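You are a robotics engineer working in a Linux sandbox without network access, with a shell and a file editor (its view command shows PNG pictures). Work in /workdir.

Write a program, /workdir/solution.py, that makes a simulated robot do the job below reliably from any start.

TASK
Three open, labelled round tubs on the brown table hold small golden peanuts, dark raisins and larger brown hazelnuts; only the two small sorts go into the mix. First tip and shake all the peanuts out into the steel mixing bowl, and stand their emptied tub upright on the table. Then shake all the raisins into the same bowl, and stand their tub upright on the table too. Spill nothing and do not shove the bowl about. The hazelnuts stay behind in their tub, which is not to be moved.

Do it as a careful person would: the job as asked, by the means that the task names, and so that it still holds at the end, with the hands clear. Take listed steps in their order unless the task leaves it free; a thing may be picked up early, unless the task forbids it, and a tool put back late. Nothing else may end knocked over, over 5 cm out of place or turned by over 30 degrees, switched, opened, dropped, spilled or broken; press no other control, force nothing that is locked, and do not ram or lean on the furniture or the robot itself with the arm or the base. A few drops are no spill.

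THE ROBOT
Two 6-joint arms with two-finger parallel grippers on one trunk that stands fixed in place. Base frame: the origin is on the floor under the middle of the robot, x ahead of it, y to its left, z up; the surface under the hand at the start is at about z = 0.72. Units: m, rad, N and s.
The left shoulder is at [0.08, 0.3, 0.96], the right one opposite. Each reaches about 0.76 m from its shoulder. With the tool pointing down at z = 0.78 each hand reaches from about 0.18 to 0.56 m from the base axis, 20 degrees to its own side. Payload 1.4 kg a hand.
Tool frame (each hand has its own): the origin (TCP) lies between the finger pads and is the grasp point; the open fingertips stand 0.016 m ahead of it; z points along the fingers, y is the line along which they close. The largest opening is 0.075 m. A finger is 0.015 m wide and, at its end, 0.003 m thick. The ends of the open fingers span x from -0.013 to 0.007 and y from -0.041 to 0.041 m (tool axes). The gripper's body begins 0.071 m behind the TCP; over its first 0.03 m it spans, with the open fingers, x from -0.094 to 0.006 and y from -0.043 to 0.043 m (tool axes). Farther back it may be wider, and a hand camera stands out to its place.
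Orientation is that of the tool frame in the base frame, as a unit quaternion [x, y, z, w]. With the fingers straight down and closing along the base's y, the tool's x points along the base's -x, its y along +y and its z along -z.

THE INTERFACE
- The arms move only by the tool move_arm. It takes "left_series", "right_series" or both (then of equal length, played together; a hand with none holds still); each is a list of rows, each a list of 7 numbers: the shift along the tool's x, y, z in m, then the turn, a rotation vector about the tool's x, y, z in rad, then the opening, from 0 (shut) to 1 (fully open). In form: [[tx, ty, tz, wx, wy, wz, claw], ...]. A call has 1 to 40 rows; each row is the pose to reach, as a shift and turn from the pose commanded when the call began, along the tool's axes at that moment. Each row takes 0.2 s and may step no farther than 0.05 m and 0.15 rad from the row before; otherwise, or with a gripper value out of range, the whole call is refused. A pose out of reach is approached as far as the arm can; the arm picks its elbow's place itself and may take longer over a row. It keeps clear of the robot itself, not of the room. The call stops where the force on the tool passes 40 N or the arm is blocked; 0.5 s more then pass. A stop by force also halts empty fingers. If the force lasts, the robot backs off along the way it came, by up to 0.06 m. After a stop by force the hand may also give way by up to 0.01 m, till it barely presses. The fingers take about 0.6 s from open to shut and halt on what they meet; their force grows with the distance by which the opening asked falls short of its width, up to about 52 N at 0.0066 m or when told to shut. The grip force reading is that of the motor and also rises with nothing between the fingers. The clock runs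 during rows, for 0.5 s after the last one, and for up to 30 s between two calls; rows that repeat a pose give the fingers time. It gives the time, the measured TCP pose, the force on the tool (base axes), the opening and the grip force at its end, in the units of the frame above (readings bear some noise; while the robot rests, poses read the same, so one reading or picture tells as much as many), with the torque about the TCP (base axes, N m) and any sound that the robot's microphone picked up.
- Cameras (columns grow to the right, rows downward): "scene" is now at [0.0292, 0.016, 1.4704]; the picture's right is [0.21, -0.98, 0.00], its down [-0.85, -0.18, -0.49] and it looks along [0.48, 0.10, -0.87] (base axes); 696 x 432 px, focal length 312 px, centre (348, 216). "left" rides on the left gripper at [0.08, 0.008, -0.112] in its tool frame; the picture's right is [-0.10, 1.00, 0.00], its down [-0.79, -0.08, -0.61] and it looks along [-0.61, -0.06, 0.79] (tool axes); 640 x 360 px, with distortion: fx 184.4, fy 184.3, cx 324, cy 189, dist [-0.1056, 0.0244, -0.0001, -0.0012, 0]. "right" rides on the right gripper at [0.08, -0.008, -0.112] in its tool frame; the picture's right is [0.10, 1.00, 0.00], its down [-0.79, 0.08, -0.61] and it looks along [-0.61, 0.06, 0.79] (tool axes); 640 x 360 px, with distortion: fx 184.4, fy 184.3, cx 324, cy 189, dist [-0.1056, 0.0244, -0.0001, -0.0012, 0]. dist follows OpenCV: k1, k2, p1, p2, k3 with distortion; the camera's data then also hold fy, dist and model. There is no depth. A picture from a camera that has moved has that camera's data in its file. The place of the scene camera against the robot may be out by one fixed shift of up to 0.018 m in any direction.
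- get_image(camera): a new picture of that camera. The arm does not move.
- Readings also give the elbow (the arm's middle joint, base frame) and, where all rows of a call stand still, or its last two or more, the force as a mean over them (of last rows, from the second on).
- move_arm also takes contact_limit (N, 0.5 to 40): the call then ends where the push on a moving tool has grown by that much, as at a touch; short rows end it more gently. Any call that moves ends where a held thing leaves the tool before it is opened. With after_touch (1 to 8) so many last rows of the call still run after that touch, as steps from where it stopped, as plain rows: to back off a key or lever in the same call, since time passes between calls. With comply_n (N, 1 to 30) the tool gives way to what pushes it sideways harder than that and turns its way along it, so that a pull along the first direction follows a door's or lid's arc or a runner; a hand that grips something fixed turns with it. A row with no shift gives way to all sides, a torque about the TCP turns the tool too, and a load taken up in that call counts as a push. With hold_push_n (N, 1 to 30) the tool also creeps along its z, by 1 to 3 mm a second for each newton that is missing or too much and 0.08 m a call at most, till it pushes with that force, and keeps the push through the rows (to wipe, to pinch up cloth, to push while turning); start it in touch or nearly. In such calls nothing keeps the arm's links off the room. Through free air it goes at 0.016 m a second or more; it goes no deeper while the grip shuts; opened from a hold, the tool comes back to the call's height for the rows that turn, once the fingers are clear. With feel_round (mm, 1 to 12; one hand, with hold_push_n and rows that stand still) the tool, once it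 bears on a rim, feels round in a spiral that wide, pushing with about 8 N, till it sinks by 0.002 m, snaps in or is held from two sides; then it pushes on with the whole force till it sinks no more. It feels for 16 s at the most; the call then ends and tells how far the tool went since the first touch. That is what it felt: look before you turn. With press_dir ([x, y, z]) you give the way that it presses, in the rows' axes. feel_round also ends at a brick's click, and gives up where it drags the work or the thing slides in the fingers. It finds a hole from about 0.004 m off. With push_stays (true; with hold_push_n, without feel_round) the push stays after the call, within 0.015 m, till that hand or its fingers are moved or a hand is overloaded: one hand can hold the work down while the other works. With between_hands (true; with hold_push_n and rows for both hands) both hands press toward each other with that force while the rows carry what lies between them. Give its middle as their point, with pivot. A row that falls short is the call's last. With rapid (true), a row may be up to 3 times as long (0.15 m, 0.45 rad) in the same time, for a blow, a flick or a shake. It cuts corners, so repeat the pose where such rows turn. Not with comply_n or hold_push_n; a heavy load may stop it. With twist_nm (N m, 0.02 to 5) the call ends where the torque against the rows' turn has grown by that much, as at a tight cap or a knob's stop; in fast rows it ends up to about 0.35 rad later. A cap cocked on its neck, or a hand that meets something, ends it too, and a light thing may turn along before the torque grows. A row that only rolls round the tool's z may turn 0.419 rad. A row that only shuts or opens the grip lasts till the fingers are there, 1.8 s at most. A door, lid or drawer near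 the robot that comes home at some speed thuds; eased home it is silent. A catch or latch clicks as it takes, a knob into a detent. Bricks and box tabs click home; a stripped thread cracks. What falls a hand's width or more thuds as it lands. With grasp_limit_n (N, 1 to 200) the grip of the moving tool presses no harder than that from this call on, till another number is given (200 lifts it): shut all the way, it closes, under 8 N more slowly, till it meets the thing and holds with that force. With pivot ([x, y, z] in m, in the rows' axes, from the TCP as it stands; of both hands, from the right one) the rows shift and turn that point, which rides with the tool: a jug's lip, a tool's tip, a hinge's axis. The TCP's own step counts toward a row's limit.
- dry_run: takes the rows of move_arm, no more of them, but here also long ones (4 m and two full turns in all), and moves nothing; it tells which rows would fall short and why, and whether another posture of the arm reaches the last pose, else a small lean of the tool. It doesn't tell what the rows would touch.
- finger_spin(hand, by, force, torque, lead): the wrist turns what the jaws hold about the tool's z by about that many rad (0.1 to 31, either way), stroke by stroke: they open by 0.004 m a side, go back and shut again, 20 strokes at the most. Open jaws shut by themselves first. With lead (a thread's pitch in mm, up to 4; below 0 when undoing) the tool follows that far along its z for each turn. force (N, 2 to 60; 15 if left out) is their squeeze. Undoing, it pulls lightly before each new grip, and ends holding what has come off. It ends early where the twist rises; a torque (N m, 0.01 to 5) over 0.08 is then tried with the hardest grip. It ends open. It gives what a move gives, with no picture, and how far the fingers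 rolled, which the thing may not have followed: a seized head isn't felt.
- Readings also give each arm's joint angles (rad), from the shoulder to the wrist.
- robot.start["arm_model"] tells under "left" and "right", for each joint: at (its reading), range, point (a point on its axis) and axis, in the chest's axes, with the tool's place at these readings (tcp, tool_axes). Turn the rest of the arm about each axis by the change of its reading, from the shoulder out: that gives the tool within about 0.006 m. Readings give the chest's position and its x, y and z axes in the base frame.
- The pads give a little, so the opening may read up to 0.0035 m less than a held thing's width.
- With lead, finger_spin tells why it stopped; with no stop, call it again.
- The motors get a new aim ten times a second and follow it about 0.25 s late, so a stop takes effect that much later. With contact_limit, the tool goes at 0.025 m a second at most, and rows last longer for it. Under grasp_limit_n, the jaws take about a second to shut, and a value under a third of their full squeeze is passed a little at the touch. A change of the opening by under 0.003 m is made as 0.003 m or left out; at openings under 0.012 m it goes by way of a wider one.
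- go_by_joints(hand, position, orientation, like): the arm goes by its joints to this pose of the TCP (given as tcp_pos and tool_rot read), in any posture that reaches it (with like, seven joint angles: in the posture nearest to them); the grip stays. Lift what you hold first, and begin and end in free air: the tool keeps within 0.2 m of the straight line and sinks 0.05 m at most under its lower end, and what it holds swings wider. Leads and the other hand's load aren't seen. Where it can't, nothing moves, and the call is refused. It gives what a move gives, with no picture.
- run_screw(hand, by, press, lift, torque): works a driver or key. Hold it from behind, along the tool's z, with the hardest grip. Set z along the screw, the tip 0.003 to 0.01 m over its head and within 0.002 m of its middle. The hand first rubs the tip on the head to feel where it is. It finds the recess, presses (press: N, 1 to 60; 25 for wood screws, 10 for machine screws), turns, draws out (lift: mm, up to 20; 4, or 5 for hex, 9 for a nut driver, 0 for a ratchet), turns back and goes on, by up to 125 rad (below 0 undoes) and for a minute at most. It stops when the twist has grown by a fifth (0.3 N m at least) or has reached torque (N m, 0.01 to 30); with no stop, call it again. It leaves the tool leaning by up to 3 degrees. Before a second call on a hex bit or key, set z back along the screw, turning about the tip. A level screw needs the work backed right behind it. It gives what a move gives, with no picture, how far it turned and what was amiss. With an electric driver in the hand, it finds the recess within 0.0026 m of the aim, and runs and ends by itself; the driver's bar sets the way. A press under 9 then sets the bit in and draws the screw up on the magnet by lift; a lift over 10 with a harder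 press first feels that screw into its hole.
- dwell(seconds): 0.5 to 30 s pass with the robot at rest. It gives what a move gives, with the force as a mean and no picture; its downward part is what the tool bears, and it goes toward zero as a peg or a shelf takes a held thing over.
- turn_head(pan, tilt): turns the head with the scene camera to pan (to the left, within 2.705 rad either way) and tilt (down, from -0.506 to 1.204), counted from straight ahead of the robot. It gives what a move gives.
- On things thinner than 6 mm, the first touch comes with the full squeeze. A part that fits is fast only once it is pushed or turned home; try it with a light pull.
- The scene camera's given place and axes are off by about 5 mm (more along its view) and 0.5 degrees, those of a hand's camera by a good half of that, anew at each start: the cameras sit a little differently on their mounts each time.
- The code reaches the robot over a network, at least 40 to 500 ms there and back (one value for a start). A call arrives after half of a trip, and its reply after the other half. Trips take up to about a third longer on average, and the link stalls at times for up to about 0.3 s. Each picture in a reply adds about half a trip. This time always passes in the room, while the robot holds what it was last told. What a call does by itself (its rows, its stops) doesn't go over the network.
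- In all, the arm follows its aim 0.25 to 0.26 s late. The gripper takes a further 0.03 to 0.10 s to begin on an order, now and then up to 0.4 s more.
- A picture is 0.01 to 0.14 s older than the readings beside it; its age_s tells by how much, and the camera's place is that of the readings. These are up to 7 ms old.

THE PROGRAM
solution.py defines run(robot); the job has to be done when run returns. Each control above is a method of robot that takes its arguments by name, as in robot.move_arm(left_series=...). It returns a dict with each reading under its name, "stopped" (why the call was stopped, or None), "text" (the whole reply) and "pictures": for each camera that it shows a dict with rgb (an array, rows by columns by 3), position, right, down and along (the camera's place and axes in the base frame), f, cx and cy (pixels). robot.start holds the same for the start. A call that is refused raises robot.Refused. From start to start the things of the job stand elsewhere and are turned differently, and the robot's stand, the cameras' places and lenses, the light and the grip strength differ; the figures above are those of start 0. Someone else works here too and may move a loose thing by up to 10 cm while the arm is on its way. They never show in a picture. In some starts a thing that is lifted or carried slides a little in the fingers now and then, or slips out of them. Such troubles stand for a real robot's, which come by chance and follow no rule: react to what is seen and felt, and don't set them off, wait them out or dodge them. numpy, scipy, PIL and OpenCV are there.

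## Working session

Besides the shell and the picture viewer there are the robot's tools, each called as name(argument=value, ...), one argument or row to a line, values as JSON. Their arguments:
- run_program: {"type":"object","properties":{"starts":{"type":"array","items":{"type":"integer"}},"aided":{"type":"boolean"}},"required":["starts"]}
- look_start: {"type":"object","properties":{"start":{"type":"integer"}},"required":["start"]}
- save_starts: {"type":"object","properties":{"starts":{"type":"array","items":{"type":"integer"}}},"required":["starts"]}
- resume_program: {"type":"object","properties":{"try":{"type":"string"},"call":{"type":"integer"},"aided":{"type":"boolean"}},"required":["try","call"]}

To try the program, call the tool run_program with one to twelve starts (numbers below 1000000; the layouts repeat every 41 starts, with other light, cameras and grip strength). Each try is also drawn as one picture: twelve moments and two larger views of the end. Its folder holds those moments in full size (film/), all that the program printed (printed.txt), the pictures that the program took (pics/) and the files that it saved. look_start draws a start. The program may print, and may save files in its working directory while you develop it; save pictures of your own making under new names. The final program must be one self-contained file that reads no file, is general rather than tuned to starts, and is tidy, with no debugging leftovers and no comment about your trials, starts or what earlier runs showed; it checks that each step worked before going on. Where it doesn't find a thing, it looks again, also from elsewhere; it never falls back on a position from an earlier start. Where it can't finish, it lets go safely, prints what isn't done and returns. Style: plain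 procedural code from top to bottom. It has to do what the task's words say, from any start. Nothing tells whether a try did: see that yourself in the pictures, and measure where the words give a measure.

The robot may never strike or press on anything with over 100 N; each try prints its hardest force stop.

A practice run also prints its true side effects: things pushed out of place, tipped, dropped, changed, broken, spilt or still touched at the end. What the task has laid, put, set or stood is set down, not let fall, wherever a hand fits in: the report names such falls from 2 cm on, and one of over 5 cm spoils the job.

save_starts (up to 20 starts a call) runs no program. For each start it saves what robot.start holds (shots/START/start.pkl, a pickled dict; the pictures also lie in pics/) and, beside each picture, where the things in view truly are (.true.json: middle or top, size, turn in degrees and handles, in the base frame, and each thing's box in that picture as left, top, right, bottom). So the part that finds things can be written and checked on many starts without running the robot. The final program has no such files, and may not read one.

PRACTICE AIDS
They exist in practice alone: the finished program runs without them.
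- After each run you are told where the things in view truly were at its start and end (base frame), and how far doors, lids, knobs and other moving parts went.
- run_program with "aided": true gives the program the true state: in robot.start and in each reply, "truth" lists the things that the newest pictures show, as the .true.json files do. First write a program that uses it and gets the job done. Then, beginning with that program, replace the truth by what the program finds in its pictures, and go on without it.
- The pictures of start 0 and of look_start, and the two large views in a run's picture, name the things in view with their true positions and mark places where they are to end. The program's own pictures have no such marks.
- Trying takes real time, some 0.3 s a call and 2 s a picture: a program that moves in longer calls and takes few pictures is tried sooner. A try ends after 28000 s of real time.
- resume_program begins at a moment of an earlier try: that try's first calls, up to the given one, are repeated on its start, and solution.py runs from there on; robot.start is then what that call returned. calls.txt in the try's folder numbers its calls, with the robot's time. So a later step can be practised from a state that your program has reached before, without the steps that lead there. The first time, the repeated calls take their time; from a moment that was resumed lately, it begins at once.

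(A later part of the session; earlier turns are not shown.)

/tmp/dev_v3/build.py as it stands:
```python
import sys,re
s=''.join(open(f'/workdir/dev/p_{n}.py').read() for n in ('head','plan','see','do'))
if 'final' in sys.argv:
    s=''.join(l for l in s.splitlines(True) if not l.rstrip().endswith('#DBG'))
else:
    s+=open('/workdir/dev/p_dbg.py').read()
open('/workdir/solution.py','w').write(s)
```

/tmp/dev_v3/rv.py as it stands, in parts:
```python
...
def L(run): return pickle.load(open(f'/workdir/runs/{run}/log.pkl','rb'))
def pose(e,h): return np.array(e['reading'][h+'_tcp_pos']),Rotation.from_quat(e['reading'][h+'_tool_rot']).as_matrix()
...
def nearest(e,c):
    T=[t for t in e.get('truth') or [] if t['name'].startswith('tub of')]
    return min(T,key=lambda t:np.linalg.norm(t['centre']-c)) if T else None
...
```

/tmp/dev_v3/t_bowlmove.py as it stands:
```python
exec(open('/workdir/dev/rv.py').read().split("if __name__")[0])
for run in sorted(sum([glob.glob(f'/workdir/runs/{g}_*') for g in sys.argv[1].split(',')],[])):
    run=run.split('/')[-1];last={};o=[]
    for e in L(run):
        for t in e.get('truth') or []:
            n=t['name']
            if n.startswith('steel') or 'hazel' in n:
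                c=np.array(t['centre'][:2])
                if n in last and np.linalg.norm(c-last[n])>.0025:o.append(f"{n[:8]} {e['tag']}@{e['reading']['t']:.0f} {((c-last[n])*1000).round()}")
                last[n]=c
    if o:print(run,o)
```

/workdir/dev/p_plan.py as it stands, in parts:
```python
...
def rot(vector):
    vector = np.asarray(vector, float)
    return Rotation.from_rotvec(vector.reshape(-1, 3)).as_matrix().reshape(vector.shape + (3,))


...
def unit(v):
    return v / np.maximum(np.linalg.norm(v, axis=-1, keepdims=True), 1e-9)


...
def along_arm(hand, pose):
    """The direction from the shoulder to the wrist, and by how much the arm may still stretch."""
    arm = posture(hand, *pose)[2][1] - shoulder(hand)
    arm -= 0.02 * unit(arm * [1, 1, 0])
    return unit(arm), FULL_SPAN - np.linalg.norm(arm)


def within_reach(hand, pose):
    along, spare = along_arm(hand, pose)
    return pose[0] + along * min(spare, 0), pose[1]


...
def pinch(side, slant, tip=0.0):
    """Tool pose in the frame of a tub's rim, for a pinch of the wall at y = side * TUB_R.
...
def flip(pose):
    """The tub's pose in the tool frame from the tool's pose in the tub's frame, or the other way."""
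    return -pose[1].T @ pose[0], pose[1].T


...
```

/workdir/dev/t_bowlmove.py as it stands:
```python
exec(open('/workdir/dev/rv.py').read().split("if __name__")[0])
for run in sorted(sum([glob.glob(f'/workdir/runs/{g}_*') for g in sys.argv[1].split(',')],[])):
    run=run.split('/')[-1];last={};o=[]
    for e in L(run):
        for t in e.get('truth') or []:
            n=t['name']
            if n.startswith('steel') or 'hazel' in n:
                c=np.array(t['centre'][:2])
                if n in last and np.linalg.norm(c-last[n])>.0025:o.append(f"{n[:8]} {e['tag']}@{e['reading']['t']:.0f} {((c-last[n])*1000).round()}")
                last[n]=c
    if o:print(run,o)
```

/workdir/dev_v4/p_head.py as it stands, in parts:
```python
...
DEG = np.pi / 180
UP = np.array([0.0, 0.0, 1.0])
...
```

```bash
cd /workdir && for r in 022_start24 021_start65 022_start106; do echo == $r; head -5 runs/$r/printed.txt; done; python3 dev/t_bowlmove.py 028; python3 dev/rv.py 028_start24 | sed -n '7,34p'; for r in 022_start24 021_start65 022_start106 028_start65 028_start106 028_start147 028_start188; do echo $r; python3 dev/rv.py $r | grep -m1 -B1 '== shut' | cut -c1-150;  python3 dev/rv.py $r | grep -m3 -E '== (lift|back|down)' | cut -c1-150; done
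```

```text
== 022_start24
peanuts left 1 slant 32 tip 48 heading 52 14.4
Starting over: the fingers hold only the brim
  place [0.57 0.32] 2.2 3
peanuts left -1 slant 54 tip 0 heading 324 1.5
  place [0.51 0.41] 3.9 3
== 021_start65
peanuts left 1 slant 32 tip 48 heading 52 14.5
Starting over: the fingers hold only the brim
  place [0.59 0.32] 2.2 3
peanuts left -1 slant 54 tip 0 heading 332 1.5
  place [0.53 0.38] 3.5 3
== 022_start106
  error [-0.026 -0.007] now [0. 0.] shift [-0.026 -0.007]
Starting over: the tub is not where it was seen
peanuts left 1 slant 44 tip 48 heading 40 10.0
  STOPPED 64.8 stopped in row 14 (left hand): the held thing left the tool; the comma
Starting over: the fingers hold only the brim
028_start149 ['tub of h in@265 [-3.  0.]', 'tub of h lift@278 [-6.  1.]']
       == look s0.57 inhand [ 22 -56 164] ax [-0.24 -0.62 -0.75] dguess [-22  -2 -27] true pea tilt 0 z[0.72, 0.808] err [-13  -1 -27] seen tilt 5 B[0.491 0.102]
  22.8 move l dp[-4 -2 -3] dR[0 1 0] F[ 7 -2  1] gap 0.064 0.0 
  24.0 settled l dp[-2 -2  1] dR[0 0 0] F[ 8 -3  1] gap 0.064 0.2 
       == hover s0.49 inhand [ 26 -30  79] ax [-0.28 -0.74 -0.61] dguess [13  2 -6] true pea tilt 0 z[0.72, 0.808] err [  6   0 -25] seen tilt 5 B[0.491 0.102]
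  27.5 move l dp[-1 -3  5] dR[0 0 0] F[-10   3   3] gap 0.064 0.0 
  28.7 settled l dp[ 0 -3  6] dR[0 0 0] F[ 4 -1  2] gap 0.064 0.1 
  29.5 move l dp[ 0 -3  8] dR[0 0 0] F[-9  3  4] gap 0.064 0.1 
  30.6 settled l dp[ 1 -1  2] dR[0 0 0] F[-2 -1  2] gap 0.064 0.1 
       == in s0.40 inhand [ 21 -61  34] ax [-0.28 -0.83 -0.48] dguess [ 6 -3 -6] true pea tilt 0 z[0.72, 0.808] err [ 18  -3 -29] seen tilt 6 B[0.491 0.102]
  38.1 move l dp[ 2 -2  6] dR[0 0 0] F[ 1 -1  1] gap 0.0026 50.1 
       == shut true pea tilt 50 z[0.695, 0.868] B[0.491 0.102]
  40.5 move l dp[-16   5 -40] dR[2 5 0] F[-2  1 -5] gap 0.0026 49.7 
  41.6 settled l dp[-16   5 -28] dR[2 5 0] F[ 3 -1 -5] gap 0.0026 50.0 
  42.7 move l dp[-12   4 -29] dR[1 4 0] F[11 -3 -5] gap 0.0019 50.4 
  43.9 settled l dp[-11   4  -5] dR[2 4 0] F[ 5 -1 -3] gap 0.0022 49.9 
       == lift s0.36 inhand [  3 -54  11] ax [-0.49 -0.14 -0.86] dguess [ 25 -15 -21] true pea tilt 45 z[0.717, 0.886] err [ 17  -4 -27] seen tilt 38 B[0.491 0.102]
       == back s0.37 inhand [  1 -48  11] ax [-0.51 -0.07 -0.86] dguess [0 2 0] true pea tilt 45 z[0.717, 0.886] err [ 15  -2 -29] seen tilt 42 B[0.491 0.102]
  57.3 move l dp[ 148 -263   42] dR[-31 -29  15] F[-1  0  1] gap 0.0 38.1 stopped in row 8 (left hand): the held thing left the tool; the commanded pose is now the measured one
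  62.3 move l dp[0 0 0] dR[0 0 0] F[ 1 -1  1] gap 0.064 0.1 
  63.7 move l dp[ 4 -1 -5] dR[0 0 0] F[ 8 -2  1] gap 0.064 0.0 
  65.3 joints l dp[ 3  2 -2] dR[0 0 0] F[ 0 -2 -5] gap 0.064 0.2 
  72.1 joints l dp[-2  7  3] dR[0 1 1] F[-1  2  1] gap 0.064 0.1 
  73.7 move l dp[1 1 7] dR[0 0 0] F[-4  1  1] gap 0.064 0.0 
       == look s0.55 inhand [ 25  39 148] ax [-0.46  0.47 -0.75] dguess [-20   9 -25] true pea tilt 3 z[0.718, 0.815] err [-12   6 -28] seen tilt 4 B[0.491 0.102]
  81.1 move l dp[1 2 4] dR[0 0 0] F[10 -3  1] gap 0.064 0.1 
  82.4 settled l dp[1 2 3] dR[0 0 0] F[1 0 1] gap 0.064 0.0 
       == hover s0.45 inhand [38 34 40] ax [-0.58  0.46 -0.67] dguess [ 8 -5  5] true pea tilt 3 z[0.718, 0.815] err [  1   3 -20] seen tilt 4 B[0.491 0.102]
  85.8 move l dp[ 2 -3  9] dR[ 0 -1  0] F[ 2 -1  2] gap 0.064 0.2 
022_start24
  37.9 move l dp[ 3 -1 13] dR[ 0 -1  0] F[-6  1  3] gap 0.0038 50.1 
       == shut true pea tilt 55 z[0.703, 0.877] B[0.49  0.102]
       == lift s0.31 inhand [  4 -48  -4] ax [-0.46 -0.02 -0.89] dguess [ 10 -13 -16] true pea tilt 48 z[0.713, 0.885] err [ 19  -4 -29] seen tilt 45 
       == back s0.34 inhand [  4 -49   0] ax [-0.47 -0.04 -0.88] dguess [ 3  0 -2] true pea tilt 48 z[0.713, 0.885] err [ 22  -4 -31] seen tilt 45 B[0
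       == down s0.48 inhand [ -2 -56   4] ax [-0.59 -0.15 -0.79] dguess [10 -1 -1] true pea tilt 3 z[0.791, 0.887] err [ -2  -6 -14] seen tilt 13 B[0.
021_start65
  44.2 move l dp[ 3 -1 14] dR[ 0 -1  0] F[0 0 1] gap 0.0029 49.8 
       == shut true pea tilt 54 z[0.704, 0.877] B[0.489 0.102]
       == lift s0.33 inhand [ -2 -47  -5] ax [-0.53 -0.05 -0.84] dguess [ 10  -7 -14] true pea tilt 48 z[0.725, 0.896] err [ 17  -2 -27] seen tilt 45 
       == back s0.35 inhand [ -4 -49  -4] ax [-0.55 -0.08 -0.83] dguess [1 2 0] true pea tilt 48 z[0.725, 0.896] err [ 18  -2 -27] seen tilt 43 B[0.47
       == down s0.40 inhand [  0 -48  -6] ax [-0.49 -0.05 -0.87] dguess [-5 -2 -1] true pea tilt 4 z[0.789, 0.886] err [ -3  -1 -15] seen tilt 3 B[0.4
022_start106
  72.0 move l dp[ -5   2 -10] dR[1 2 0] F[ 4 -1  0] gap 0.0073 20.5 
       == shut true pea tilt 38 z[0.702, 0.863] B[0.482 0.101]
       == lift s0.30 inhand [  8 -49  -4] ax [-0.8 -0.1 -0.6] dguess [  9 -17 -18] true pea tilt 46 z[0.702, 0.864] err [ 10  -3 -26] seen tilt 42 B[0
       == back s0.36 inhand [  7 -47  -4] ax [-0.81 -0.08 -0.59] dguess [ 0  1 -1] true pea tilt 46 z[0.702, 0.864] err [ 10  -2 -25] seen tilt 43 B[0
       == down s0.44 inhand [  7 -48  -1] ax [-0.81 -0.08 -0.58] dguess [ 2  2 -2] true pea tilt 5 z[0.786, 0.884] err [ -4   0 -18] seen tilt 5 B[0.4
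028_start65
  41.2 move l dp[ 1 -1  7] dR[0 0 0] F[-4  2  2] gap 0.0023 50.4 
       == shut true pea tilt 51 z[0.695, 0.868] B[0.491 0.102]
       == lift s0.35 inhand [ -5 -47   2] ax [-0.53 -0.05 -0.85] dguess [ 15  -5 -18] true pea tilt 45 z[0.715, 0.884] err [ 16  -1 -27] seen tilt 42 
       == back s0.39 inhand [ -5 -48   2] ax [-0.52 -0.06 -0.85] dguess [ 0  1 -1] true pea tilt 45 z[0.715, 0.884] err [ 17  -1 -28] seen tilt 42 B[0
       == down s0.43 inhand [ -3 -51   0] ax [-0.5  -0.12 -0.86] dguess [-1 -4  1] true pea tilt 5 z[0.788, 0.888] err [ -5  -2 -12] seen tilt 5 B[0.4
028_start106
  65.2 move l dp[1 0 5] dR[0 0 0] F[-1  0  1] gap 0.0043 49.8 
       == shut true pea tilt 49 z[0.696, 0.869] B[0.491 0.102]
       == lift s0.34 inhand [ -1 -50   6] ax [-0.71 -0.1  -0.7 ] dguess [ 20 -10 -20] true pea tilt 44 z[0.709, 0.877] err [ 19  -4 -30] seen tilt 40 
       == back s0.38 inhand [ -1 -49   5] ax [-0.71 -0.1  -0.7 ] dguess [0 0 0] true pea tilt 44 z[0.709, 0.878] err [ 19  -4 -29] seen tilt 40 B[0.49
       == down s0.41 inhand [  1 -51   4] ax [-0.69 -0.12 -0.71] dguess [-2 -3  0] true pea tilt 4 z[0.794, 0.893] err [ -1  -2 -21] seen tilt 2 B[0.4
028_start147
  66.9 move l dp[ 3 -2  8] dR[ 0 -1  0] F[0 1 1] gap 0.0027 49.7 
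       == shut true pea tilt 52 z[0.695, 0.869] B[0.489 0.102]
       == lift s0.35 inhand [  9 -48   4] ax [-0.74 -0.09 -0.67] dguess [ 15 -17 -24] true pea tilt 45 z[0.708, 0.878] err [ 11  -7 -30] seen tilt 42 
       == back s0.41 inhand [  9 -49   2] ax [-0.73 -0.1  -0.68] dguess [-2 -1  1] true pea tilt 45 z[0.708, 0.878] err [  9  -7 -29] seen tilt 41 B[0
       == down s0.41 inhand [ 14 -47  -1] ax [-0.67 -0.05 -0.74] dguess [-5  0 -1] true pea tilt 3 z[0.794, 0.89] err [ -8  -4 -22] seen tilt 3 B[0.48
028_start188
  40.6 move l dp[ 3 -2  8] dR[ 0 -1  0] F[ 1 -1  1] gap 0.0032 49.8 
       == shut true pea tilt 52 z[0.695, 0.868] B[0.491 0.102]
       == lift s0.36 inhand [ -3 -51   5] ax [-0.54 -0.08 -0.84] dguess [ 19 -10 -18] true pea tilt 45 z[0.712, 0.882] err [ 20  -4 -28] seen tilt 41 
       == back s0.36 inhand [ -3 -51   5] ax [-0.54 -0.07 -0.84] dguess [ 1 -1  2] true pea tilt 45 z[0.712, 0.882] err [ 20  -4 -28] seen tilt 41 B[0
       == down s0.42 inhand [  0 -49   2] ax [-0.5  -0.05 -0.87] dguess [-3 -2  0] true pea tilt 4 z[0.789, 0.887] err [ -2  -4 -16] seen tilt 1 B[0.4Exception ignored on flushing sys.stdout:
BrokenPipeError: [Errno 32] Broken pipe
Exception ignored on flushing sys.stdout:
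BrokenPipeError: [Errno 32] Broken pipe
Exception ignored on flushing sys.stdout:
BrokenPipeError: [Errno 32] Broken pipe
Exception ignored on flushing sys.stdout:
BrokenPipeError: [Errno 32] Broken pipe
```

```bash
cd /workdir && cat > dev/t_deep.py <<'E'
exec(open('/workdir/dev/rv.py').read().split("if __name__")[0])
for run in sorted(sum([glob.glob(f'/workdir/runs/{g}_*') for g in sys.argv[1].split(',')],[])):
    run=run.split('/')[-1];log=L(run);pr=[l.split() for l in open(f'/workdir/runs/{run}/printed.txt') if ' slant ' in l]
    hov=[i for i,e in enumerate(log) if e['tag']=='look' and 'seen' in e]
    ins=[i for i,e in enumerate(log) if e['tag']=='in']
    for n,i in enumerate(ins):
        if len(pr)!=len(ins) or int(pr[n][6])<int(sys.argv[2]):continue
        e=log[i];h=e['camera'];g=[x for x in log[:i] if x['tag']=='settled'][-1]['goal']
        p,R=pose(e,h);c,a,s=e['seen'];t=nearest(e,c)
        lift=[x for x in log[i:i+16] if x['tag']=='lift' and 'seen' in x]
        o=f"{run[1:3]}/{run[9:]:4} {pr[n][0][0]} {h[0]}{pr[n][2]:>2} sl{pr[n][4]} tip{pr[n][6]} spare goal {along_arm(h,g)[1]*1e3:3.0f} read {along_arm(h,(p,R))[1]*1e3:3.0f} q2 {e['reading'][h+'_joint angles'][3]:.2f}"
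        side=int(pr[n][2]);nom=flip(pinch(side,int(pr[n][4])*DEG,int(pr[n][6])*DEG))
        d=R@(R.T@(c-p)-nom[0]);d=rot(np.cross(a,UP))@d;u=unit(R[:,2]*[1,1,0])
        o+=f" tub vs nominal ahead {d@u*1e3:3.0f} up {d[2]*1e3:3.0f} (s{s:.2f})"
        if lift:
            l=lift[0];p,R=pose(l,h);c,a,s=l['seen'];o+=f" -> depth {(c-p)@a*1e3:3.0f} gap {l['reading'][h+'_finger_gap']*1e3:.1f}"
        print(o)
E
python3 dev/t_deep.py 020,021,022,024,026,028 42
```

```text
21/0    r l 1 sl54 tip42 spare goal  30 read  34 q2 1.08 tub vs nominal ahead   2 up  -8 (s0.32) -> depth  13 gap 7.8
21/0    r l 1 sl54 tip42 spare goal  33 read  38 q2 1.12 tub vs nominal ahead   5 up -12 (s0.34) -> depth  22 gap 8.3
21/65   p l 1 sl32 tip48 spare goal   3 read   2 q2 0.68 tub vs nominal ahead   4 up -11 (s0.36) -> depth   8 gap 2.9
22/106  p l 1 sl44 tip48 spare goal   5 read   5 q2 0.73 tub vs nominal ahead   9 up -23 (s0.37) -> depth   2 gap 4.6
22/24   p l 1 sl32 tip48 spare goal   1 read   1 q2 0.65 tub vs nominal ahead   8 up -10 (s0.36) -> depth   2 gap 3.8
22/49   p r 1 sl54 tip48 spare goal  14 read  15 q2 0.87 tub vs nominal ahead   1 up  -6 (s0.35) -> depth  15 gap 6.7
22/55   r l-1 sl54 tip48 spare goal  23 read  23 q2 0.96 tub vs nominal ahead   3 up  -8 (s0.38) -> depth  15 gap 6.2
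22/67   p l 1 sl54 tip42 spare goal  16 read  16 q2 0.89 tub vs nominal ahead  -0 up   0 (s0.33) -> depth  13 gap 5.0
22/67   r l-1 sl0 tip42 spare goal  50 read  50 q2 1.22 tub vs nominal ahead  -1 up  -3 (s0.52) -> depth  21 gap 6.3
24/41   r l 1 sl54 tip42 spare goal  29 read  33 q2 1.06 tub vs nominal ahead   5 up  -5 (s0.31) -> depth  20 gap 7.8
24/85   r l 1 sl54 tip42 spare goal  29 read  32 q2 1.06 tub vs nominal ahead   2 up   2 (s0.37) -> depth  10 gap 6.6
24/87   p l-1 sl54 tip42 spare goal  33 read  34 q2 1.07 tub vs nominal ahead  -0 up  -2 (s0.35) -> depth  16 gap 6.0
24/96   r l 1 sl54 tip48 spare goal  12 read  11 q2 0.82 tub vs nominal ahead  -4 up  -0 (s0.36) -> depth  22 gap 6.7
26/123  r l-1 sl54 tip42 spare goal  25 read  25 q2 0.99 tub vs nominal ahead   1 up  -2 (s0.30) -> depth   7 gap 5.7
26/131  p r 1 sl54 tip48 spare goal  21 read  22 q2 0.95 tub vs nominal ahead   4 up  -7 (s0.36) -> depth  14 gap 6.6
26/147  p l 1 sl49 tip48 spare goal   8 read   7 q2 0.75 tub vs nominal ahead   8 up -26 (s0.35) -> depth   0 gap 4.0
26/149  p l 1 sl54 tip42 spare goal  31 read  32 q2 1.06 tub vs nominal ahead   1 up  -1 (s0.32) -> depth  16 gap 6.6
28/106  p l 1 sl44 tip48 spare goal   0 read  -1 q2 0.62 tub vs nominal ahead  13 up -13 (s0.35) -> depth   1 gap 4.3
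28/147  p l 1 sl44 tip48 spare goal   5 read   7 q2 0.76 tub vs nominal ahead  11 up -13 (s0.37) -> depth  -5 gap 2.7
28/149  p l-1 sl54 tip42 spare goal  29 read  30 q2 1.03 tub vs nominal ahead   3 up  -3 (s0.35) -> depth  17 gap 7.3
28/188  p l 1 sl32 tip48 spare goal   0 read  -0 q2 0.64 tub vs nominal ahead   9 up -10 (s0.38) -> depth   1 gap 3.2
28/24   p l 1 sl32 tip48 spare goal   0 read  -1 q2 0.63 tub vs nominal ahead  10 up -10 (s0.40) -> depth  -4 gap 2.2
28/36   p l-1 sl54 tip42 spare goal  35 read  36 q2 1.09 tub vs nominal ahead   4 up  -4 (s0.34) -> depth  23 gap 8.0
28/40   p r-1 sl54 tip42 spare goal  27 read  31 q2 1.04 tub vs nominal ahead   2 up  -5 (s0.30) -> depth  19 gap 7.2
28/49   p r 1 sl54 tip48 spare goal  14 read  15 q2 0.86 tub vs nominal ahead   1 up  -7 (s0.39) -> depth  14 gap 6.7
28/55   r l-1 sl54 tip48 spare goal  21 read  19 q2 0.92 tub vs nominal ahead   0 up  -7 (s0.39) -> depth  13 gap 5.7
28/65   p l 1 sl32 tip48 spare goal   0 read  -1 q2 0.61 tub vs nominal ahead   4 up  -8 (s0.39) -> depth   3 gap 2.6
```

```bash
cd /workdir && grep -n "FULL_SPAN\|within_reach\|along_arm" dev/p_*.py | grep -v old && sed -i 's/return pose\[0\] + along \* min(spare, 0), pose\[1\]/return pose[0] + along * min(spare + 0.006, 0), pose[1]/' dev/p_plan.py && python3 dev/build.py && grep -n "min(spare" solution.py
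```

```text
dev/p_do.py:35:    ahead = in_steps([bot["aim"][hand], *(within_reach(hand, (p + bot["trim"], R)) for p, R in poses)], step, swing)
dev/p_do.py:57:    goal = within_reach(hand, poses[-1])
dev/p_do.py:62:        along, spare = along_arm(hand, goal)
dev/p_plan.py:81:FULL_SPAN = 0.506
dev/p_plan.py:131:    room = np.minimum(np.minimum(q - JOINT_LOW, JOINT_HIGH - q).min(-1), 7 * (FULL_SPAN - span))
dev/p_plan.py:140:def along_arm(hand, pose):
dev/p_plan.py:144:    return unit(arm), FULL_SPAN - np.linalg.norm(arm)
dev/p_plan.py:147:def within_reach(hand, pose):
dev/p_plan.py:148:    along, spare = along_arm(hand, pose)
dev/p_plan.py:369:    return within_reach(pick["hand"], (p + UP * (z - TUB_Z), pitch @ R))
170:    return pose[0] + along * min(spare + 0.006, 0), pose[1]
```

run_program(
  starts=[24,65,188,229],
  aided=true,
)

```text
start 24: the program ran to its end; ended at 518 s after 344 calls; force stops 0; side effects: none; picture: runs/029_start24/film.png
truly, at the start (base frame, m): tub of peanuts middle [0.777, 0.041, 0.764], turned -4.0 degrees; steel mixing bowl middle [0.491, 0.102, 0.77], turned 143.0 degrees; brown table top [0.778, 0.38, 0.72], turned -90.0 degrees; tub of raisins middle [0.766, 0.193, 0.764], turned -122.0 degrees; tub of hazelnuts middle [0.78, 0.377, 0.764], turned -90.0 degrees; flour scoop middle [0.77, -0.143, 0.736], turned -90.0 degrees
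truly, at the end (base frame, m): tub of peanuts middle [0.527, 0.415, 0.764], turned -84.0 degrees; steel mixing bowl middle [0.476, 0.041, 0.77], turned 145.0 degrees; brown table top [0.778, 0.38, 0.72], turned -90.0 degrees; tub of raisins middle [0.608, 0.247, 0.764], turned 135.0 degrees
truly, parts that move: right box latch turns from 0 (shut) to 80 (open) degrees: 0 at the start, 0 to 0 on the way, 0 at the end; storage box handle turns from 0 (shut) to 180 (open) degrees: -0 at the start, -0 to -0 on the way, -0 at the end; left box latch turns from 0 (shut) to 80 (open) degrees: 0 at the start, 0 to 0 on the way, 0 at the end; kitchen scale tare button slides from 0 (shut) to 2 (open) mm: -0 at the start, -0 to -0 on the way, -0 at the end
peanuts left 1 slant 32 tip 48 heading 52 15.3
Starting over: the arm does not get where it is sent
  place [0.59 0.32] 2.4 3
  error [-0.027 -0.015] now [0.011 0.006] shift [-0.026 -0.011]
Starting over: the tub is not where it was seen
peanuts left 1 slant 54 tip 0 heading 28 1.4
  place [0.53 0.41] 3.4 3
raisins left 1 slant 54 tip 30 heading 40 3.2
  place [0.6  0.25] 0.8 3
  PIECES LEFT
raisins left 1 slant 54 tip 0 heading 40 1.4
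  place [0.6  0.23] 0.7 3
  PIECES LEFT
raisins left 1 slant 54 tip 0 heading 24 1.4
  place [0.6  0.25] 0.5 3
Not done: some raisins seem to stay in their tub

start 65: the program ran to its end; ended at 149 s after 77 calls; force stops 0; side effects: none; picture: runs/029_start65/film.png
truly, at the start (base frame, m): tub of peanuts middle [0.777, 0.041, 0.764], turned -4.0 degrees; steel mixing bowl middle [0.491, 0.102, 0.77], turned 143.0 degrees; brown table top [0.778, 0.38, 0.72], turned -90.0 degrees; tub of raisins middle [0.766, 0.193, 0.764], turned -122.0 degrees; tub of hazelnuts middle [0.78, 0.377, 0.764], turned -90.0 degrees; flour scoop middle [0.77, -0.143, 0.736], turned -90.0 degrees
truly, at the end (base frame, m): tub of peanuts middle [0.797, 0.002, 0.764], turned -2.0 degrees; steel mixing bowl middle [0.491, 0.102, 0.77], turned 143.0 degrees; brown table top [0.778, 0.38, 0.72], turned -90.0 degrees; tub of raisins middle [0.766, 0.193, 0.764], turned -122.0 degrees
truly, parts that move: right box latch turns from 0 (shut) to 80 (open) degrees: 0 at the start, 0 to 0 on the way, 0 at the end
peanuts left 1 slant 49 tip 42 heading 32 8.9
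  STOPPED 44.0 stopped in row 16 (left hand): the held thing left the tool; the comma
  RESQUEEZE 6.3
Starting over: the fingers have missed the tub's wall
Starting over: no hand reaches the tub
Starting over: no hand reaches the tub
Starting over: no hand reaches the tub
Starting over: no hand reaches the tub
Starting over: no hand reaches the tub
Starting over: no hand reaches the tub
Starting over: no hand reaches the tub
Starting over: no hand reaches the tub
Starting over: no hand reaches the tub
Starting over: no hand reaches the tub
Starting over: no hand reaches the tub
Starting over: no hand reaches the tub
Starting over: no hand reaches the tub
Starting over: no hand reaches the tub
Starting over: no hand reaches the tub
Not done: emptying the tub of peanuts, emptying the tub of raisins

start 188: the program ran to its end; ended at 350 s after 226 calls; force stops 0; side effects: none; picture: runs/029_start188/film.png
truly, at the start (base frame, m): tub of peanuts middle [0.777, 0.041, 0.764], turned -4.0 degrees; steel mixing bowl middle [0.491, 0.102, 0.77], turned 143.0 degrees; brown table top [0.778, 0.38, 0.72], turned -90.0 degrees; tub of raisins middle [0.766, 0.193, 0.764], turned -122.0 degrees; tub of hazelnuts middle [0.78, 0.377, 0.764], turned -90.0 degrees; flour scoop middle [0.77, -0.143, 0.736], turned -90.0 degrees
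truly, at the end (base frame, m): tub of peanuts middle [0.521, 0.376, 0.764], turned 51.0 degrees; steel mixing bowl middle [0.486, 0.101, 0.77], turned 144.0 degrees; brown table top [0.778, 0.38, 0.72], turned -90.0 degrees; tub of raisins middle [0.537, 0.597, 0.764], turned -47.0 degrees
truly, parts that move: right box latch turns from 0 (shut) to 80 (open) degrees: 0 at the start, 0 to 0 on the way, 0 at the end; storage box handle turns from 0 (shut) to 180 (open) degrees: -0 at the start, -0 to -0 on the way, -0 at the end; left box latch turns from 0 (shut) to 80 (open) degrees: 0 at the start, 0 to 0 on the way, 0 at the end
  error [-0.032 -0.009] now [0.013 0.004] shift [-0.019 -0.005]
Starting over: the tub is not where it was seen
peanuts left 1 slant 44 tip 48 heading 40 14.1
Starting over: the fingers hold only the brim
  place [0.59 0.32] 2.2 3
peanuts left -1 slant 54 tip 0 heading 316 1.5
  place [0.53 0.38] 3.6 3
raisins left -1 slant 54 tip 30 heading 304 2.7
  place [0.54 0.59] 0.9 3

start 229: the program ran to its end; ended at 550 s after 327 calls; force stops 0; side effects: none; picture: runs/029_start229/film.png
truly, at the start (base frame, m): tub of peanuts middle [0.777, 0.041, 0.764], turned -4.0 degrees; steel mixing bowl middle [0.491, 0.102, 0.77], turned 143.0 degrees; brown table top [0.778, 0.38, 0.72], turned -90.0 degrees; tub of raisins middle [0.766, 0.193, 0.764], turned -122.0 degrees; tub of hazelnuts middle [0.78, 0.377, 0.764], turned -90.0 degrees; flour scoop middle [0.77, -0.143, 0.736], turned -90.0 degrees
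truly, at the end (base frame, m): tub of peanuts middle [0.796, 0.034, 0.764], turned -7.0 degrees; steel mixing bowl middle [0.454, 0.096, 0.77], turned 146.0 degrees; tub of raisins middle [0.766, 0.193, 0.764], turned -122.0 degrees
truly, parts that move: right box latch turns from 0 (shut) to 80 (open) degrees: 0 at the start, 0 to 0 on the way, 0 at the end; kitchen scale tare button slides from 0 (shut) to 2 (open) mm: -0 at the start, -0 to -0 on the way, -0 at the end
peanuts left 1 slant 32 tip 48 heading 52 15.4
Starting over: the fingers have missed the tub's wall
  STOPPED 58.3 stopped in row 9 (left hand): the arm was blocked; the commanded pose 
peanuts left -1 slant 54 tip 48 heading 284 9.6
Starting over: the fingers have missed the tub's wall
Starting over: the hand does not reach the tub
peanuts left 1 slant 54 tip 48 heading 36 9.8
Starting over: the fingers have missed the tub's wall
peanuts left 1 slant 54 tip 48 heading 36 9.7
Starting over: the fingers have missed the tub's wall
Starting over: the hand does not reach the tub
peanuts left -1 slant 54 tip 48 heading 284 9.8
Starting over: the fingers have missed the tub's wall
peanuts left -1 slant 54 tip 48 heading 284 10.2
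Starting over: the fingers have missed the tub's wall
peanuts left -1 slant 54 tip 48 heading 284 9.1
Starting over: the fingers have missed the tub's wall
  STOPPED 390.3 stopped in row 9 (left hand): the arm was blocked; the commanded pose 
Starting over: the hand does not reach the tub
Starting over: the hand does not reach the tub
Starting over: the hand does not reach the tub
Starting over: the hand does not reach the tub
Starting over: the hand does not reach the tub
peanuts left -1 slant 54 tip 48 heading 284 10.3
Starting over: the fingers have missed the tub's wall
Starting over: the hand does not reach the tub
Not done: emptying the tub of peanuts, emptying the tub of raisins
```

```bash
cd /workdir && python3 dev/t_deep.py 029 42; python3 dev/t_bowlmove.py 029;  python3 dev/rv.py 029_start24 2>/dev/null | sed -n '7,26p'
```

```text
29/188  p l 1 sl44 tip48 spare goal  -6 read  -6 q2 0.49 tub vs nominal ahead  24 up -16 (s0.32) -> depth   1 gap 2.0
29/229  p l 1 sl32 tip48 spare goal  -6 read  -5 q2 0.52 tub vs nominal ahead  28 up -22 (s0.34)
29/229  p l-1 sl54 tip48 spare goal  -6 read  -5 q2 0.54 tub vs nominal ahead  29 up -11 (s0.28)
29/229  p l 1 sl54 tip48 spare goal  -6 read  -5 q2 0.52 tub vs nominal ahead  36 up -15 (s0.33)
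29/229  p l 1 sl54 tip48 spare goal  -6 read  -3 q2 0.58 tub vs nominal ahead  33 up -19 (s0.32)
29/229  p l-1 sl54 tip48 spare goal  -6 read  -5 q2 0.51 tub vs nominal ahead  37 up -11 (s0.26)
29/229  p l-1 sl54 tip48 spare goal  -6 read  -3 q2 0.57 tub vs nominal ahead  27 up -16 (s0.29)
29/229  p l-1 sl54 tip48 spare goal  -6 read  -5 q2 0.52 tub vs nominal ahead  34 up -12 (s0.28)
29/229  p l-1 sl54 tip48 spare goal  -6 read  -4 q2 0.55 tub vs nominal ahead  32 up -13 (s0.28)
29/24   p l 1 sl32 tip48 spare goal  -6 read  -5 q2 0.52 tub vs nominal ahead  13 up -11 (s0.40)
29/65   p l 1 sl49 tip42 spare goal  -6 read  -4 q2 0.56 tub vs nominal ahead  19 up -14 (s0.35)
029_start188 ['steel mi shut@69 [-3. -1.]']
029_start229 ['steel mi shut@50 [-8.  0.]', 'steel mi survey@63 [-27.  -6.]']
029_start24 ['steel mi hover@30 [ -8. -64.]', 'steel mi shut@43 [-7.  4.]']
       == look s0.57 inhand [ 21 -57 162] ax [-0.24 -0.62 -0.75] dguess [-24  -2 -26] true pea tilt 0 z[0.72, 0.808] err [-13   0 -26] seen tilt 5 B[0.491 0.102]
  22.9 move l dp[-5 -1 -9] dR[0 2 0] F[13 -6 -2] gap 0.064 0.1 
  24.1 settled l dp[ -5  -1 -16] dR[0 2 0] F[14 -5 -2] gap 0.064 0.0 
  25.1 move l dp[-1 -2 -5] dR[0 0 0] F[12 -5 -2] gap 0.064 0.1 
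  26.2 settled l dp[-1  1 11] dR[0 0 0] F[ 8 -3 -1] gap 0.064 0.0 
  27.5 move l dp[-2 -1 -2] dR[0 0 0] F[-13   4   1] gap 0.064 0.1 
  28.7 settled l dp[-1  1  3] dR[0 1 0] F[-4  0  0] gap 0.064 0.2 
       == hover s0.46 inhand [ 32 -32  85] ax [-0.26 -0.75 -0.61] dguess [25 -3 -7] true pea tilt 0 z[0.72, 0.808] err [ 17  -4 -25] seen tilt 6 B[0.483 0.038]
  32.2 move l dp[-1 -2  4] dR[0 1 0] F[-7  2  3] gap 0.064 0.0 
  33.3 settled l dp[ 1 -1 14] dR[0 0 0] F[ 4 -2  1] gap 0.064 0.0 
  34.3 move l dp[ 1 -3  8] dR[0 0 0] F[-6  1  2] gap 0.064 0.1 
  35.5 settled l dp[ 0  0 -1] dR[0 0 0] F[-6  2  2] gap 0.064 0.1 
       == in s0.40 inhand [ 21 -61  38] ax [-0.27 -0.84 -0.47] dguess [ 3  0 -8] true pea tilt 0 z[0.72, 0.808] err [ 27  -6 -30] seen tilt 6 B[0.483 0.037]
  43.1 move l dp[-1 -2  1] dR[0 0 0] F[ 6 -2  0] gap 0.0032 49.9 
       == shut true pea tilt 52 z[0.695, 0.868] B[0.476 0.041]
  45.4 move l dp[-17   5 -45] dR[2 6 0] F[ 0  0 -2] gap 0.0035 50.2 
  46.6 settled l dp[-17   5 -29] dR[2 5 0] F[ 2 -1 -2] gap 0.0035 49.8 
  47.6 move l dp[-15   5 -41] dR[2 5 0] F[13 -4 -3] gap 0.0035 49.8 
  48.8 settled l dp[-15   5 -19] dR[2 6 0] F[13 -4 -5] gap 0.0035 50.1 
  49.5 move l dp[-18   6 -46] dR[2 6 0] F[15 -4 -4] gap 0.0035 50.4 
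```

```bash
cd /workdir && sed -i 's/min(spare + 0.006, 0), pose\[1\]/min(spare, 0), pose[1]/' dev/p_plan.py && python3 dev/build.py final && cat > dev/t_span.py <<'E'
exec(open('/workdir/dev/rv.py').read().split("if __name__")[0])
rows=[]
for run in sorted(glob.glob('/workdir/runs/02[0124689]*')):
  run=run.split('/')[-1]
  for e in L(run):
    if e['tag'] not in('look','hover','in') or 'seen' not in e:continue
    h=e['camera'];p,R=pose(e,h);c,a,s=e['seen'];t=nearest(e,c-a*.044)
    if not t or s<.33 or t['tilt']>2:continue
    mid=c-a*.044;w=np.cross(a,UP)
    err=p+rot(w)@(mid-p)-t['centre']     # read TCP minus true TCP
    al,spare=along_arm(h,(p,R));u=unit(al*[1,1,0])
    q=e['reading'][h+'_joint angles']
    rows.append((spare*1e3,err@u*1e3,err[2]*1e3,np.cross(UP,u)@w/DEG,('look','hover','in').index(e['tag']),int(run[9:])%41==24,q[3],q[2],q[1],q[4]))
A=np.array(rows)
for lo,hi in((-9,-3),(-3,2),(2,8),(8,14),(14,20),(20,30),(30,50),(50,90),(90,300)):
  for k in (0,1,2):
   for l24 in(0,1):
    m=(A[:,0]>=lo)&(A[:,0]<hi)&(A[:,4]==k)&(A[:,5]==l24)
    if m.sum()>1 and (hi<=30 or not l24):print(f"spare {lo}..{hi} {('look','hover','in')[k]:5} L24={l24} n={m.sum():3} short {A[m,1].mean():5.1f}±{A[m,1].std():3.0f} z {A[m,2].mean():5.1f} pitch {A[m,3].mean():4.1f} elbow {A[m,6].mean():.2f} j2 {np.abs(A[m,7]).mean():.2f} lean {A[m,8].mean():.2f} wp {A[m,9].mean():.2f}")
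E
python3 dev/t_span.py
```

```text
spare -9..-3 hover L24=1 n=  9 short  24.6±  4 z -18.2 pitch -3.2 elbow 0.49 j2 0.00 lean 1.40 wp 0.38
spare -9..-3 in    L24=1 n=  4 short  28.4±  4 z -25.7 pitch -5.7 elbow 0.53 j2 0.00 lean 1.55 wp 0.03
spare -3..2 hover L24=1 n=  6 short  10.6±  3 z -18.5 pitch -4.4 elbow 0.64 j2 0.00 lean 1.31 wp 0.37
spare -3..2 in    L24=1 n=  5 short  20.0±  2 z -24.0 pitch -5.0 elbow 0.63 j2 0.00 lean 1.50 wp 0.02
spare 2..8 hover L24=0 n=  2 short   1.4±  2 z   8.6 pitch  1.3 elbow 0.75 j2 0.00 lean 1.20 wp 0.40
spare 2..8 hover L24=1 n=  4 short  10.0±  4 z -22.1 pitch -3.3 elbow 0.72 j2 0.00 lean 1.27 wp 0.31
spare 2..8 in    L24=1 n=  4 short  16.1±  3 z -27.5 pitch -5.7 elbow 0.73 j2 0.00 lean 1.50 wp -0.20
spare 8..14 hover L24=0 n= 15 short  -0.0±  4 z   2.6 pitch  0.4 elbow 0.82 j2 0.00 lean 1.21 wp 0.17
spare 8..14 hover L24=1 n=  3 short   7.8±  1 z -24.0 pitch -1.6 elbow 0.83 j2 0.00 lean 1.23 wp 0.25
spare 14..20 hover L24=0 n= 16 short  -0.2±  4 z   4.3 pitch  0.8 elbow 0.89 j2 0.00 lean 1.14 wp 0.22
spare 14..20 hover L24=1 n=  4 short   1.8±  2 z -26.6 pitch  1.7 elbow 0.88 j2 0.00 lean 1.18 wp 0.30
spare 14..20 in    L24=0 n=  4 short   1.6±  4 z  -0.4 pitch -0.7 elbow 0.88 j2 0.00 lean 1.41 wp -0.33
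spare 14..20 in    L24=1 n=  2 short  14.7±  1 z -23.7 pitch -5.7 elbow 0.89 j2 0.00 lean 1.35 wp -0.07
spare 20..30 look  L24=1 n= 11 short  -3.5±  8 z -18.9 pitch -3.9 elbow 1.01 j2 0.00 lean 0.92 wp 0.58
spare 20..30 hover L24=0 n= 28 short  -0.7±  4 z   5.6 pitch  1.4 elbow 0.99 j2 0.00 lean 1.04 wp 0.32
spare 20..30 hover L24=1 n=  3 short   1.7±  4 z -30.0 pitch  0.0 elbow 1.02 j2 0.00 lean 1.13 wp 0.15
spare 20..30 in    L24=0 n=  5 short   1.4±  5 z  -3.6 pitch -1.7 elbow 0.98 j2 0.00 lean 1.35 wp -0.32
spare 30..50 look  L24=0 n= 32 short  -2.0±  5 z   1.3 pitch  0.4 elbow 1.16 j2 0.00 lean 0.78 wp 0.67
spare 30..50 hover L24=0 n= 33 short  -1.3±  5 z   1.7 pitch -0.1 elbow 1.11 j2 0.00 lean 0.96 wp 0.32
spare 30..50 in    L24=0 n= 23 short   2.2±  4 z   3.4 pitch  1.2 elbow 1.12 j2 0.00 lean 1.21 wp -0.20
spare 50..90 look  L24=0 n= 97 short  -1.0±  4 z   3.9 pitch  0.6 elbow 1.31 j2 0.00 lean 0.71 wp 0.54
spare 50..90 hover L24=0 n= 24 short   0.4±  4 z   7.2 pitch  2.5 elbow 1.31 j2 0.00 lean 0.83 wp 0.28
spare 50..90 in    L24=0 n= 55 short   1.0±  4 z   4.5 pitch  1.3 elbow 1.33 j2 0.00 lean 1.05 wp -0.14
spare 90..300 look  L24=0 n= 19 short   0.6±  5 z   2.8 pitch  0.1 elbow 1.82 j2 0.00 lean 0.33 wp 0.59
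spare 90..300 hover L24=0 n= 16 short  -0.2±  5 z   0.4 pitch  0.0 elbow 1.82 j2 0.00 lean 0.53 wp 0.22
spare 90..300 in    L24=0 n= 35 short   2.4±  4 z   4.6 pitch  1.7 elbow 1.76 j2 0.00 lean 0.82 wp -0.24
```

```bash
cd /workdir && cp dev/p_plan.py dev/p_plan_pitch.txt && cp dev_v4/p_plan.py dev/p_plan.py && python3 dev/build.py && diff dev_v4/p_do.py dev/p_do.py; diff dev_v4/p_see.py dev/p_see.py
```

```text
173c173,174
<     """Take up the scene camera's error of place, as a hand camera has measured it from near."""
---
>     """Take up the scene camera's error as a hand camera has measured it: in part, since that one errs too."""
>     error = 0.6 * error
259a261
>     world[name] = centre[:2]
182,183c182,184
<     # The milky wall serves as the white against which the contents' colour is judged.
<     wall = np.median(rgb[body & ~heap], 0)
---
>     # The contents' colour is judged against the milky wall, but for its label and what shines through it.
>     wall = rgb[body & ~heap]
>     wall = np.median(wall[wall[:, 2] < 2 * np.percentile(wall[:, 2], 15)], 0)
```

run_program(
  starts=[229,270,311,147,352,393],
  aided=true,
)

```text
start 229: the program ran to its end; ended at 336 s after 198 calls; force stops 0; side effects: none; picture: runs/030_start229/film.png
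truly, at the start (base frame, m): tub of peanuts middle [0.777, 0.041, 0.764], turned -4.0 degrees; steel mixing bowl middle [0.491, 0.102, 0.77], turned 143.0 degrees; brown table top [0.778, 0.38, 0.72], turned -90.0 degrees; tub of raisins middle [0.766, 0.193, 0.764], turned -122.0 degrees; tub of hazelnuts middle [0.78, 0.377, 0.764], turned -90.0 degrees; flour scoop middle [0.77, -0.143, 0.736], turned -90.0 degrees
truly, at the end (base frame, m): tub of peanuts middle [0.525, 0.385, 0.764], turned -86.0 degrees; steel mixing bowl middle [0.491, 0.102, 0.77], turned 143.0 degrees; brown table top [0.778, 0.38, 0.72], turned -90.0 degrees; tub of raisins middle [0.585, 0.598, 0.764], turned -72.0 degrees
truly, parts that move: right box latch turns from 0 (shut) to 80 (open) degrees: 0 at the start, 0 to 0 on the way, 0 at the end; storage box handle turns from 0 (shut) to 180 (open) degrees: -0 at the start, -0 to -0 on the way, -0 at the end; left box latch turns from 0 (shut) to 80 (open) degrees: 0 at the start, 0 to 0 on the way, 0 at the end
peanuts left 1 slant 32 tip 48 heading 48 14.3
Starting over: the fingers hold only the brim
  place [0.59 0.32] 2.2 3
peanuts left 1 slant 54 tip 0 heading 28 1.5
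  place [0.53 0.38] 3.6 3
raisins left -1 slant 54 tip 30 heading 304 2.8
  place [0.59 0.59] 1.0 3

start 270: the program ran to its end; ended at 361 s after 242 calls; force stops 0; side effects: none; picture: runs/030_start270/film.png
truly, at the start (base frame, m): tub of peanuts middle [0.777, 0.041, 0.764], turned -4.0 degrees; steel mixing bowl middle [0.491, 0.102, 0.77], turned 143.0 degrees; brown table top [0.778, 0.38, 0.72], turned -90.0 degrees; tub of raisins middle [0.766, 0.193, 0.764], turned -122.0 degrees; tub of hazelnuts middle [0.78, 0.377, 0.764], turned -90.0 degrees; flour scoop middle [0.77, -0.143, 0.736], turned -90.0 degrees
truly, at the end (base frame, m): tub of peanuts middle [0.541, 0.396, 0.764], turned 40.0 degrees; steel mixing bowl middle [0.489, 0.101, 0.77], turned 144.0 degrees; brown table top [0.778, 0.38, 0.72], turned -90.0 degrees; tub of raisins middle [0.638, 0.306, 0.764], turned -69.0 degrees
truly, parts that move: right box latch turns from 0 (shut) to 80 (open) degrees: 0 at the start, 0 to 0 on the way, 0 at the end; storage box handle turns from 0 (shut) to 180 (open) degrees: -0 at the start, -0 to -0 on the way, -0 at the end
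  error [-0.028 -0.007] now [0.011 0.003] shift [-0.017 -0.004]
Starting over: the tub is not where it was seen
peanuts left 1 slant 44 tip 48 heading 36 15.3
  STOPPED 59.8 stopped in row 16 (left hand): the held thing left the tool; the comma
Starting over: the fingers hold only the brim
  place [0.6  0.31] 2.1 3
peanuts left -1 slant 54 tip 0 heading 308 1.5
  place [0.54 0.4 ] 3.7 3
  error [-0.017  0.019] now [ 0.009 -0.008] shift [-0.035  0.   ]
Starting over: the tub is not where it was seen
raisins left -1 slant 54 tip 24 heading 304 2.4
  place [0.63 0.31] 1.0 3

start 311: the program ran to its end; ended at 326 s after 221 calls; force stops 0; side effects: none; picture: runs/030_start311/film.png
truly, at the start (base frame, m): tub of peanuts middle [0.777, 0.041, 0.764], turned -4.0 degrees; steel mixing bowl middle [0.491, 0.102, 0.77], turned 143.0 degrees; brown table top [0.778, 0.38, 0.72], turned -90.0 degrees; tub of raisins middle [0.766, 0.193, 0.764], turned -122.0 degrees; tub of hazelnuts middle [0.78, 0.377, 0.764], turned -90.0 degrees; flour scoop middle [0.77, -0.143, 0.736], turned -90.0 degrees
truly, at the end (base frame, m): tub of peanuts middle [0.506, 0.38, 0.764], turned 28.0 degrees; steel mixing bowl middle [0.491, 0.102, 0.77], turned 143.0 degrees; brown table top [0.778, 0.38, 0.72], turned -90.0 degrees; tub of raisins middle [0.555, 0.612, 0.764], turned -42.0 degrees
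truly, parts that move: right box latch turns from 0 (shut) to 80 (open) degrees: 0 at the start, 0 to 0 on the way, 0 at the end; storage box handle turns from 0 (shut) to 180 (open) degrees: -0 at the start, -0 to -0 on the way, -0 at the end; left box latch turns from 0 (shut) to 80 (open) degrees: 0 at the start, 0 to 0 on the way, 0 at the end
peanuts left 1 slant 32 tip 48 heading 48 13.7
Starting over: the fingers hold only the brim
  place [0.59 0.32] 2.2 3
  error [-0.026 -0.014] now [0.011 0.006] shift [-0.026 -0.009]
Starting over: the tub is not where it was seen
peanuts left -1 slant 54 tip 0 heading 328 1.4
  place [0.51 0.38] 3.2 3
raisins left -1 slant 54 tip 30 heading 304 2.7
  STOPPED 243.9 stopped in row 15 (left hand): the held thing left the tool; the comma
  place [0.56 0.61] 0.9 3

start 147: the program ran to its end; ended at 371 s after 232 calls; force stops 0; side effects: none; picture: runs/030_start147/film.png
truly, at the start (base frame, m): tub of peanuts middle [0.777, 0.041, 0.764], turned -4.0 degrees; steel mixing bowl middle [0.491, 0.102, 0.77], turned 143.0 degrees; brown table top [0.778, 0.38, 0.72], turned -90.0 degrees; tub of raisins middle [0.766, 0.193, 0.764], turned -122.0 degrees; tub of hazelnuts middle [0.78, 0.377, 0.764], turned -90.0 degrees; flour scoop middle [0.77, -0.143, 0.736], turned -90.0 degrees
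truly, at the end (base frame, m): tub of peanuts middle [0.52, 0.41, 0.764], turned 54.0 degrees; steel mixing bowl middle [0.49, 0.102, 0.77], turned 143.0 degrees; brown table top [0.778, 0.38, 0.72], turned -90.0 degrees; tub of raisins middle [0.534, 0.645, 0.764], turned -55.0 degrees
truly, parts that move: right box latch turns from 0 (shut) to 80 (open) degrees: 0 at the start, 0 to 0 on the way, 0 at the end; left box latch turns from 0 (shut) to 80 (open) degrees: 0 at the start, 0 to 0 on the way, 0 at the end; storage box handle turns from 0 (shut) to 180 (open) degrees: -0 at the start, -0 to -0 on the way, -0 at the end
  error [-0.042 -0.01 ] now [0.017 0.004] shift [-0.025 -0.006]
Starting over: the tub is not where it was seen
peanuts left -1 slant 54 tip 42 heading 280 11.1
Starting over: the fingers hold only the brim
  place [0.59 0.32] 2.2 3
  error [-0.021 -0.025] now [0.008 0.01 ] shift [-0.031 -0.015]
Starting over: the tub is not where it was seen
peanuts left -1 slant 54 tip 0 heading 324 1.4
  place [0.51 0.41] 3.2 3
raisins left -1 slant 54 tip 24 heading 304 2.5
  place [0.53 0.64] 0.8 3

start 352: the program ran to its end; ended at 384 s after 231 calls; force stops 0; side effects: none; picture: runs/030_start352/film.png
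truly, at the start (base frame, m): tub of peanuts middle [0.777, 0.041, 0.764], turned -4.0 degrees; steel mixing bowl middle [0.491, 0.102, 0.77], turned 143.0 degrees; brown table top [0.778, 0.38, 0.72], turned -90.0 degrees; tub of raisins middle [0.766, 0.193, 0.764], turned -122.0 degrees; tub of hazelnuts middle [0.78, 0.377, 0.764], turned -90.0 degrees; flour scoop middle [0.77, -0.143, 0.736], turned -90.0 degrees
truly, at the end (base frame, m): tub of peanuts middle [0.508, 0.382, 0.764], turned 35.0 degrees; steel mixing bowl middle [0.491, 0.102, 0.77], turned 143.0 degrees; brown table top [0.778, 0.38, 0.72], turned -90.0 degrees; tub of raisins middle [0.512, 0.601, 0.764], turned -27.0 degrees
truly, parts that move: right box latch turns from 0 (shut) to 80 (open) degrees: 0 at the start, 0 to 0 on the way, 0 at the end; storage box handle turns from 0 (shut) to 180 (open) degrees: -0 at the start, -0 to -0 on the way, -0 at the end; kitchen scale tare button slides from 0 (shut) to 2 (open) mm: -0 at the start, -0 to -0 on the way, -0 at the end; left box latch turns from 0 (shut) to 80 (open) degrees: 0 at the start, 0 to 0 on the way, 0 at the end
Starting over: the hand does not reach the tub
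  error [-0.032 -0.003] now [0.011 0.001] shift [-0.029 -0.003]
Starting over: the tub is not where it was seen
peanuts left 1 slant 32 tip 48 heading 48 12.9
Starting over: the fingers hold only the brim
  place [0.59 0.32] 2.1 3
peanuts left -1 slant 54 tip 0 heading 320 1.5
  place [0.51 0.38] 3.9 3
raisins left -1 slant 54 tip 30 heading 300 2.7
  place [0.56 0.61] 0.9 3

start 393: the program ran to its end; ended at 390 s after 226 calls; force stops 0; side effects: none; picture: runs/030_start393/film.png
truly, at the start (base frame, m): tub of peanuts middle [0.777, 0.041, 0.764], turned -4.0 degrees; steel mixing bowl middle [0.491, 0.102, 0.77], turned 143.0 degrees; brown table top [0.778, 0.38, 0.72], turned -90.0 degrees; tub of raisins middle [0.766, 0.193, 0.764], turned -122.0 degrees; tub of hazelnuts middle [0.78, 0.377, 0.764], turned -90.0 degrees; flour scoop middle [0.77, -0.143, 0.736], turned -90.0 degrees
truly, at the end (base frame, m): tub of peanuts middle [0.533, 0.368, 0.764], turned -7.0 degrees; steel mixing bowl middle [0.485, 0.1, 0.77], turned 144.0 degrees; brown table top [0.778, 0.38, 0.72], turned -90.0 degrees; tub of raisins middle [0.538, 0.589, 0.764], turned -55.0 degrees
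truly, parts that move: right box latch turns from 0 (shut) to 80 (open) degrees: 0 at the start, 0 to 0 on the way, 0 at the end; storage box handle turns from 0 (shut) to 180 (open) degrees: -0 at the start, -0 to -0 on the way, -0 at the end; left box latch turns from 0 (shut) to 80 (open) degrees: 0 at the start, 0 to 0 on the way, 0 at the end
  error [-0.024 -0.018] now [0.009 0.007] shift [-0.014 -0.011]
Starting over: the tub is not where it was seen
peanuts left 1 slant 44 tip 48 heading 36 15.0
  RESQUEEZE 11.2
Starting over: the fingers hold only the brim
  place [0.59 0.32] 2.2 3
peanuts left -1 slant 54 tip 0 heading 324 1.5
  place [0.53 0.37] 3.3 3
raisins left -1 slant 54 tip 24 heading 304 2.7
  place [0.56 0.59] 1.1 3
```

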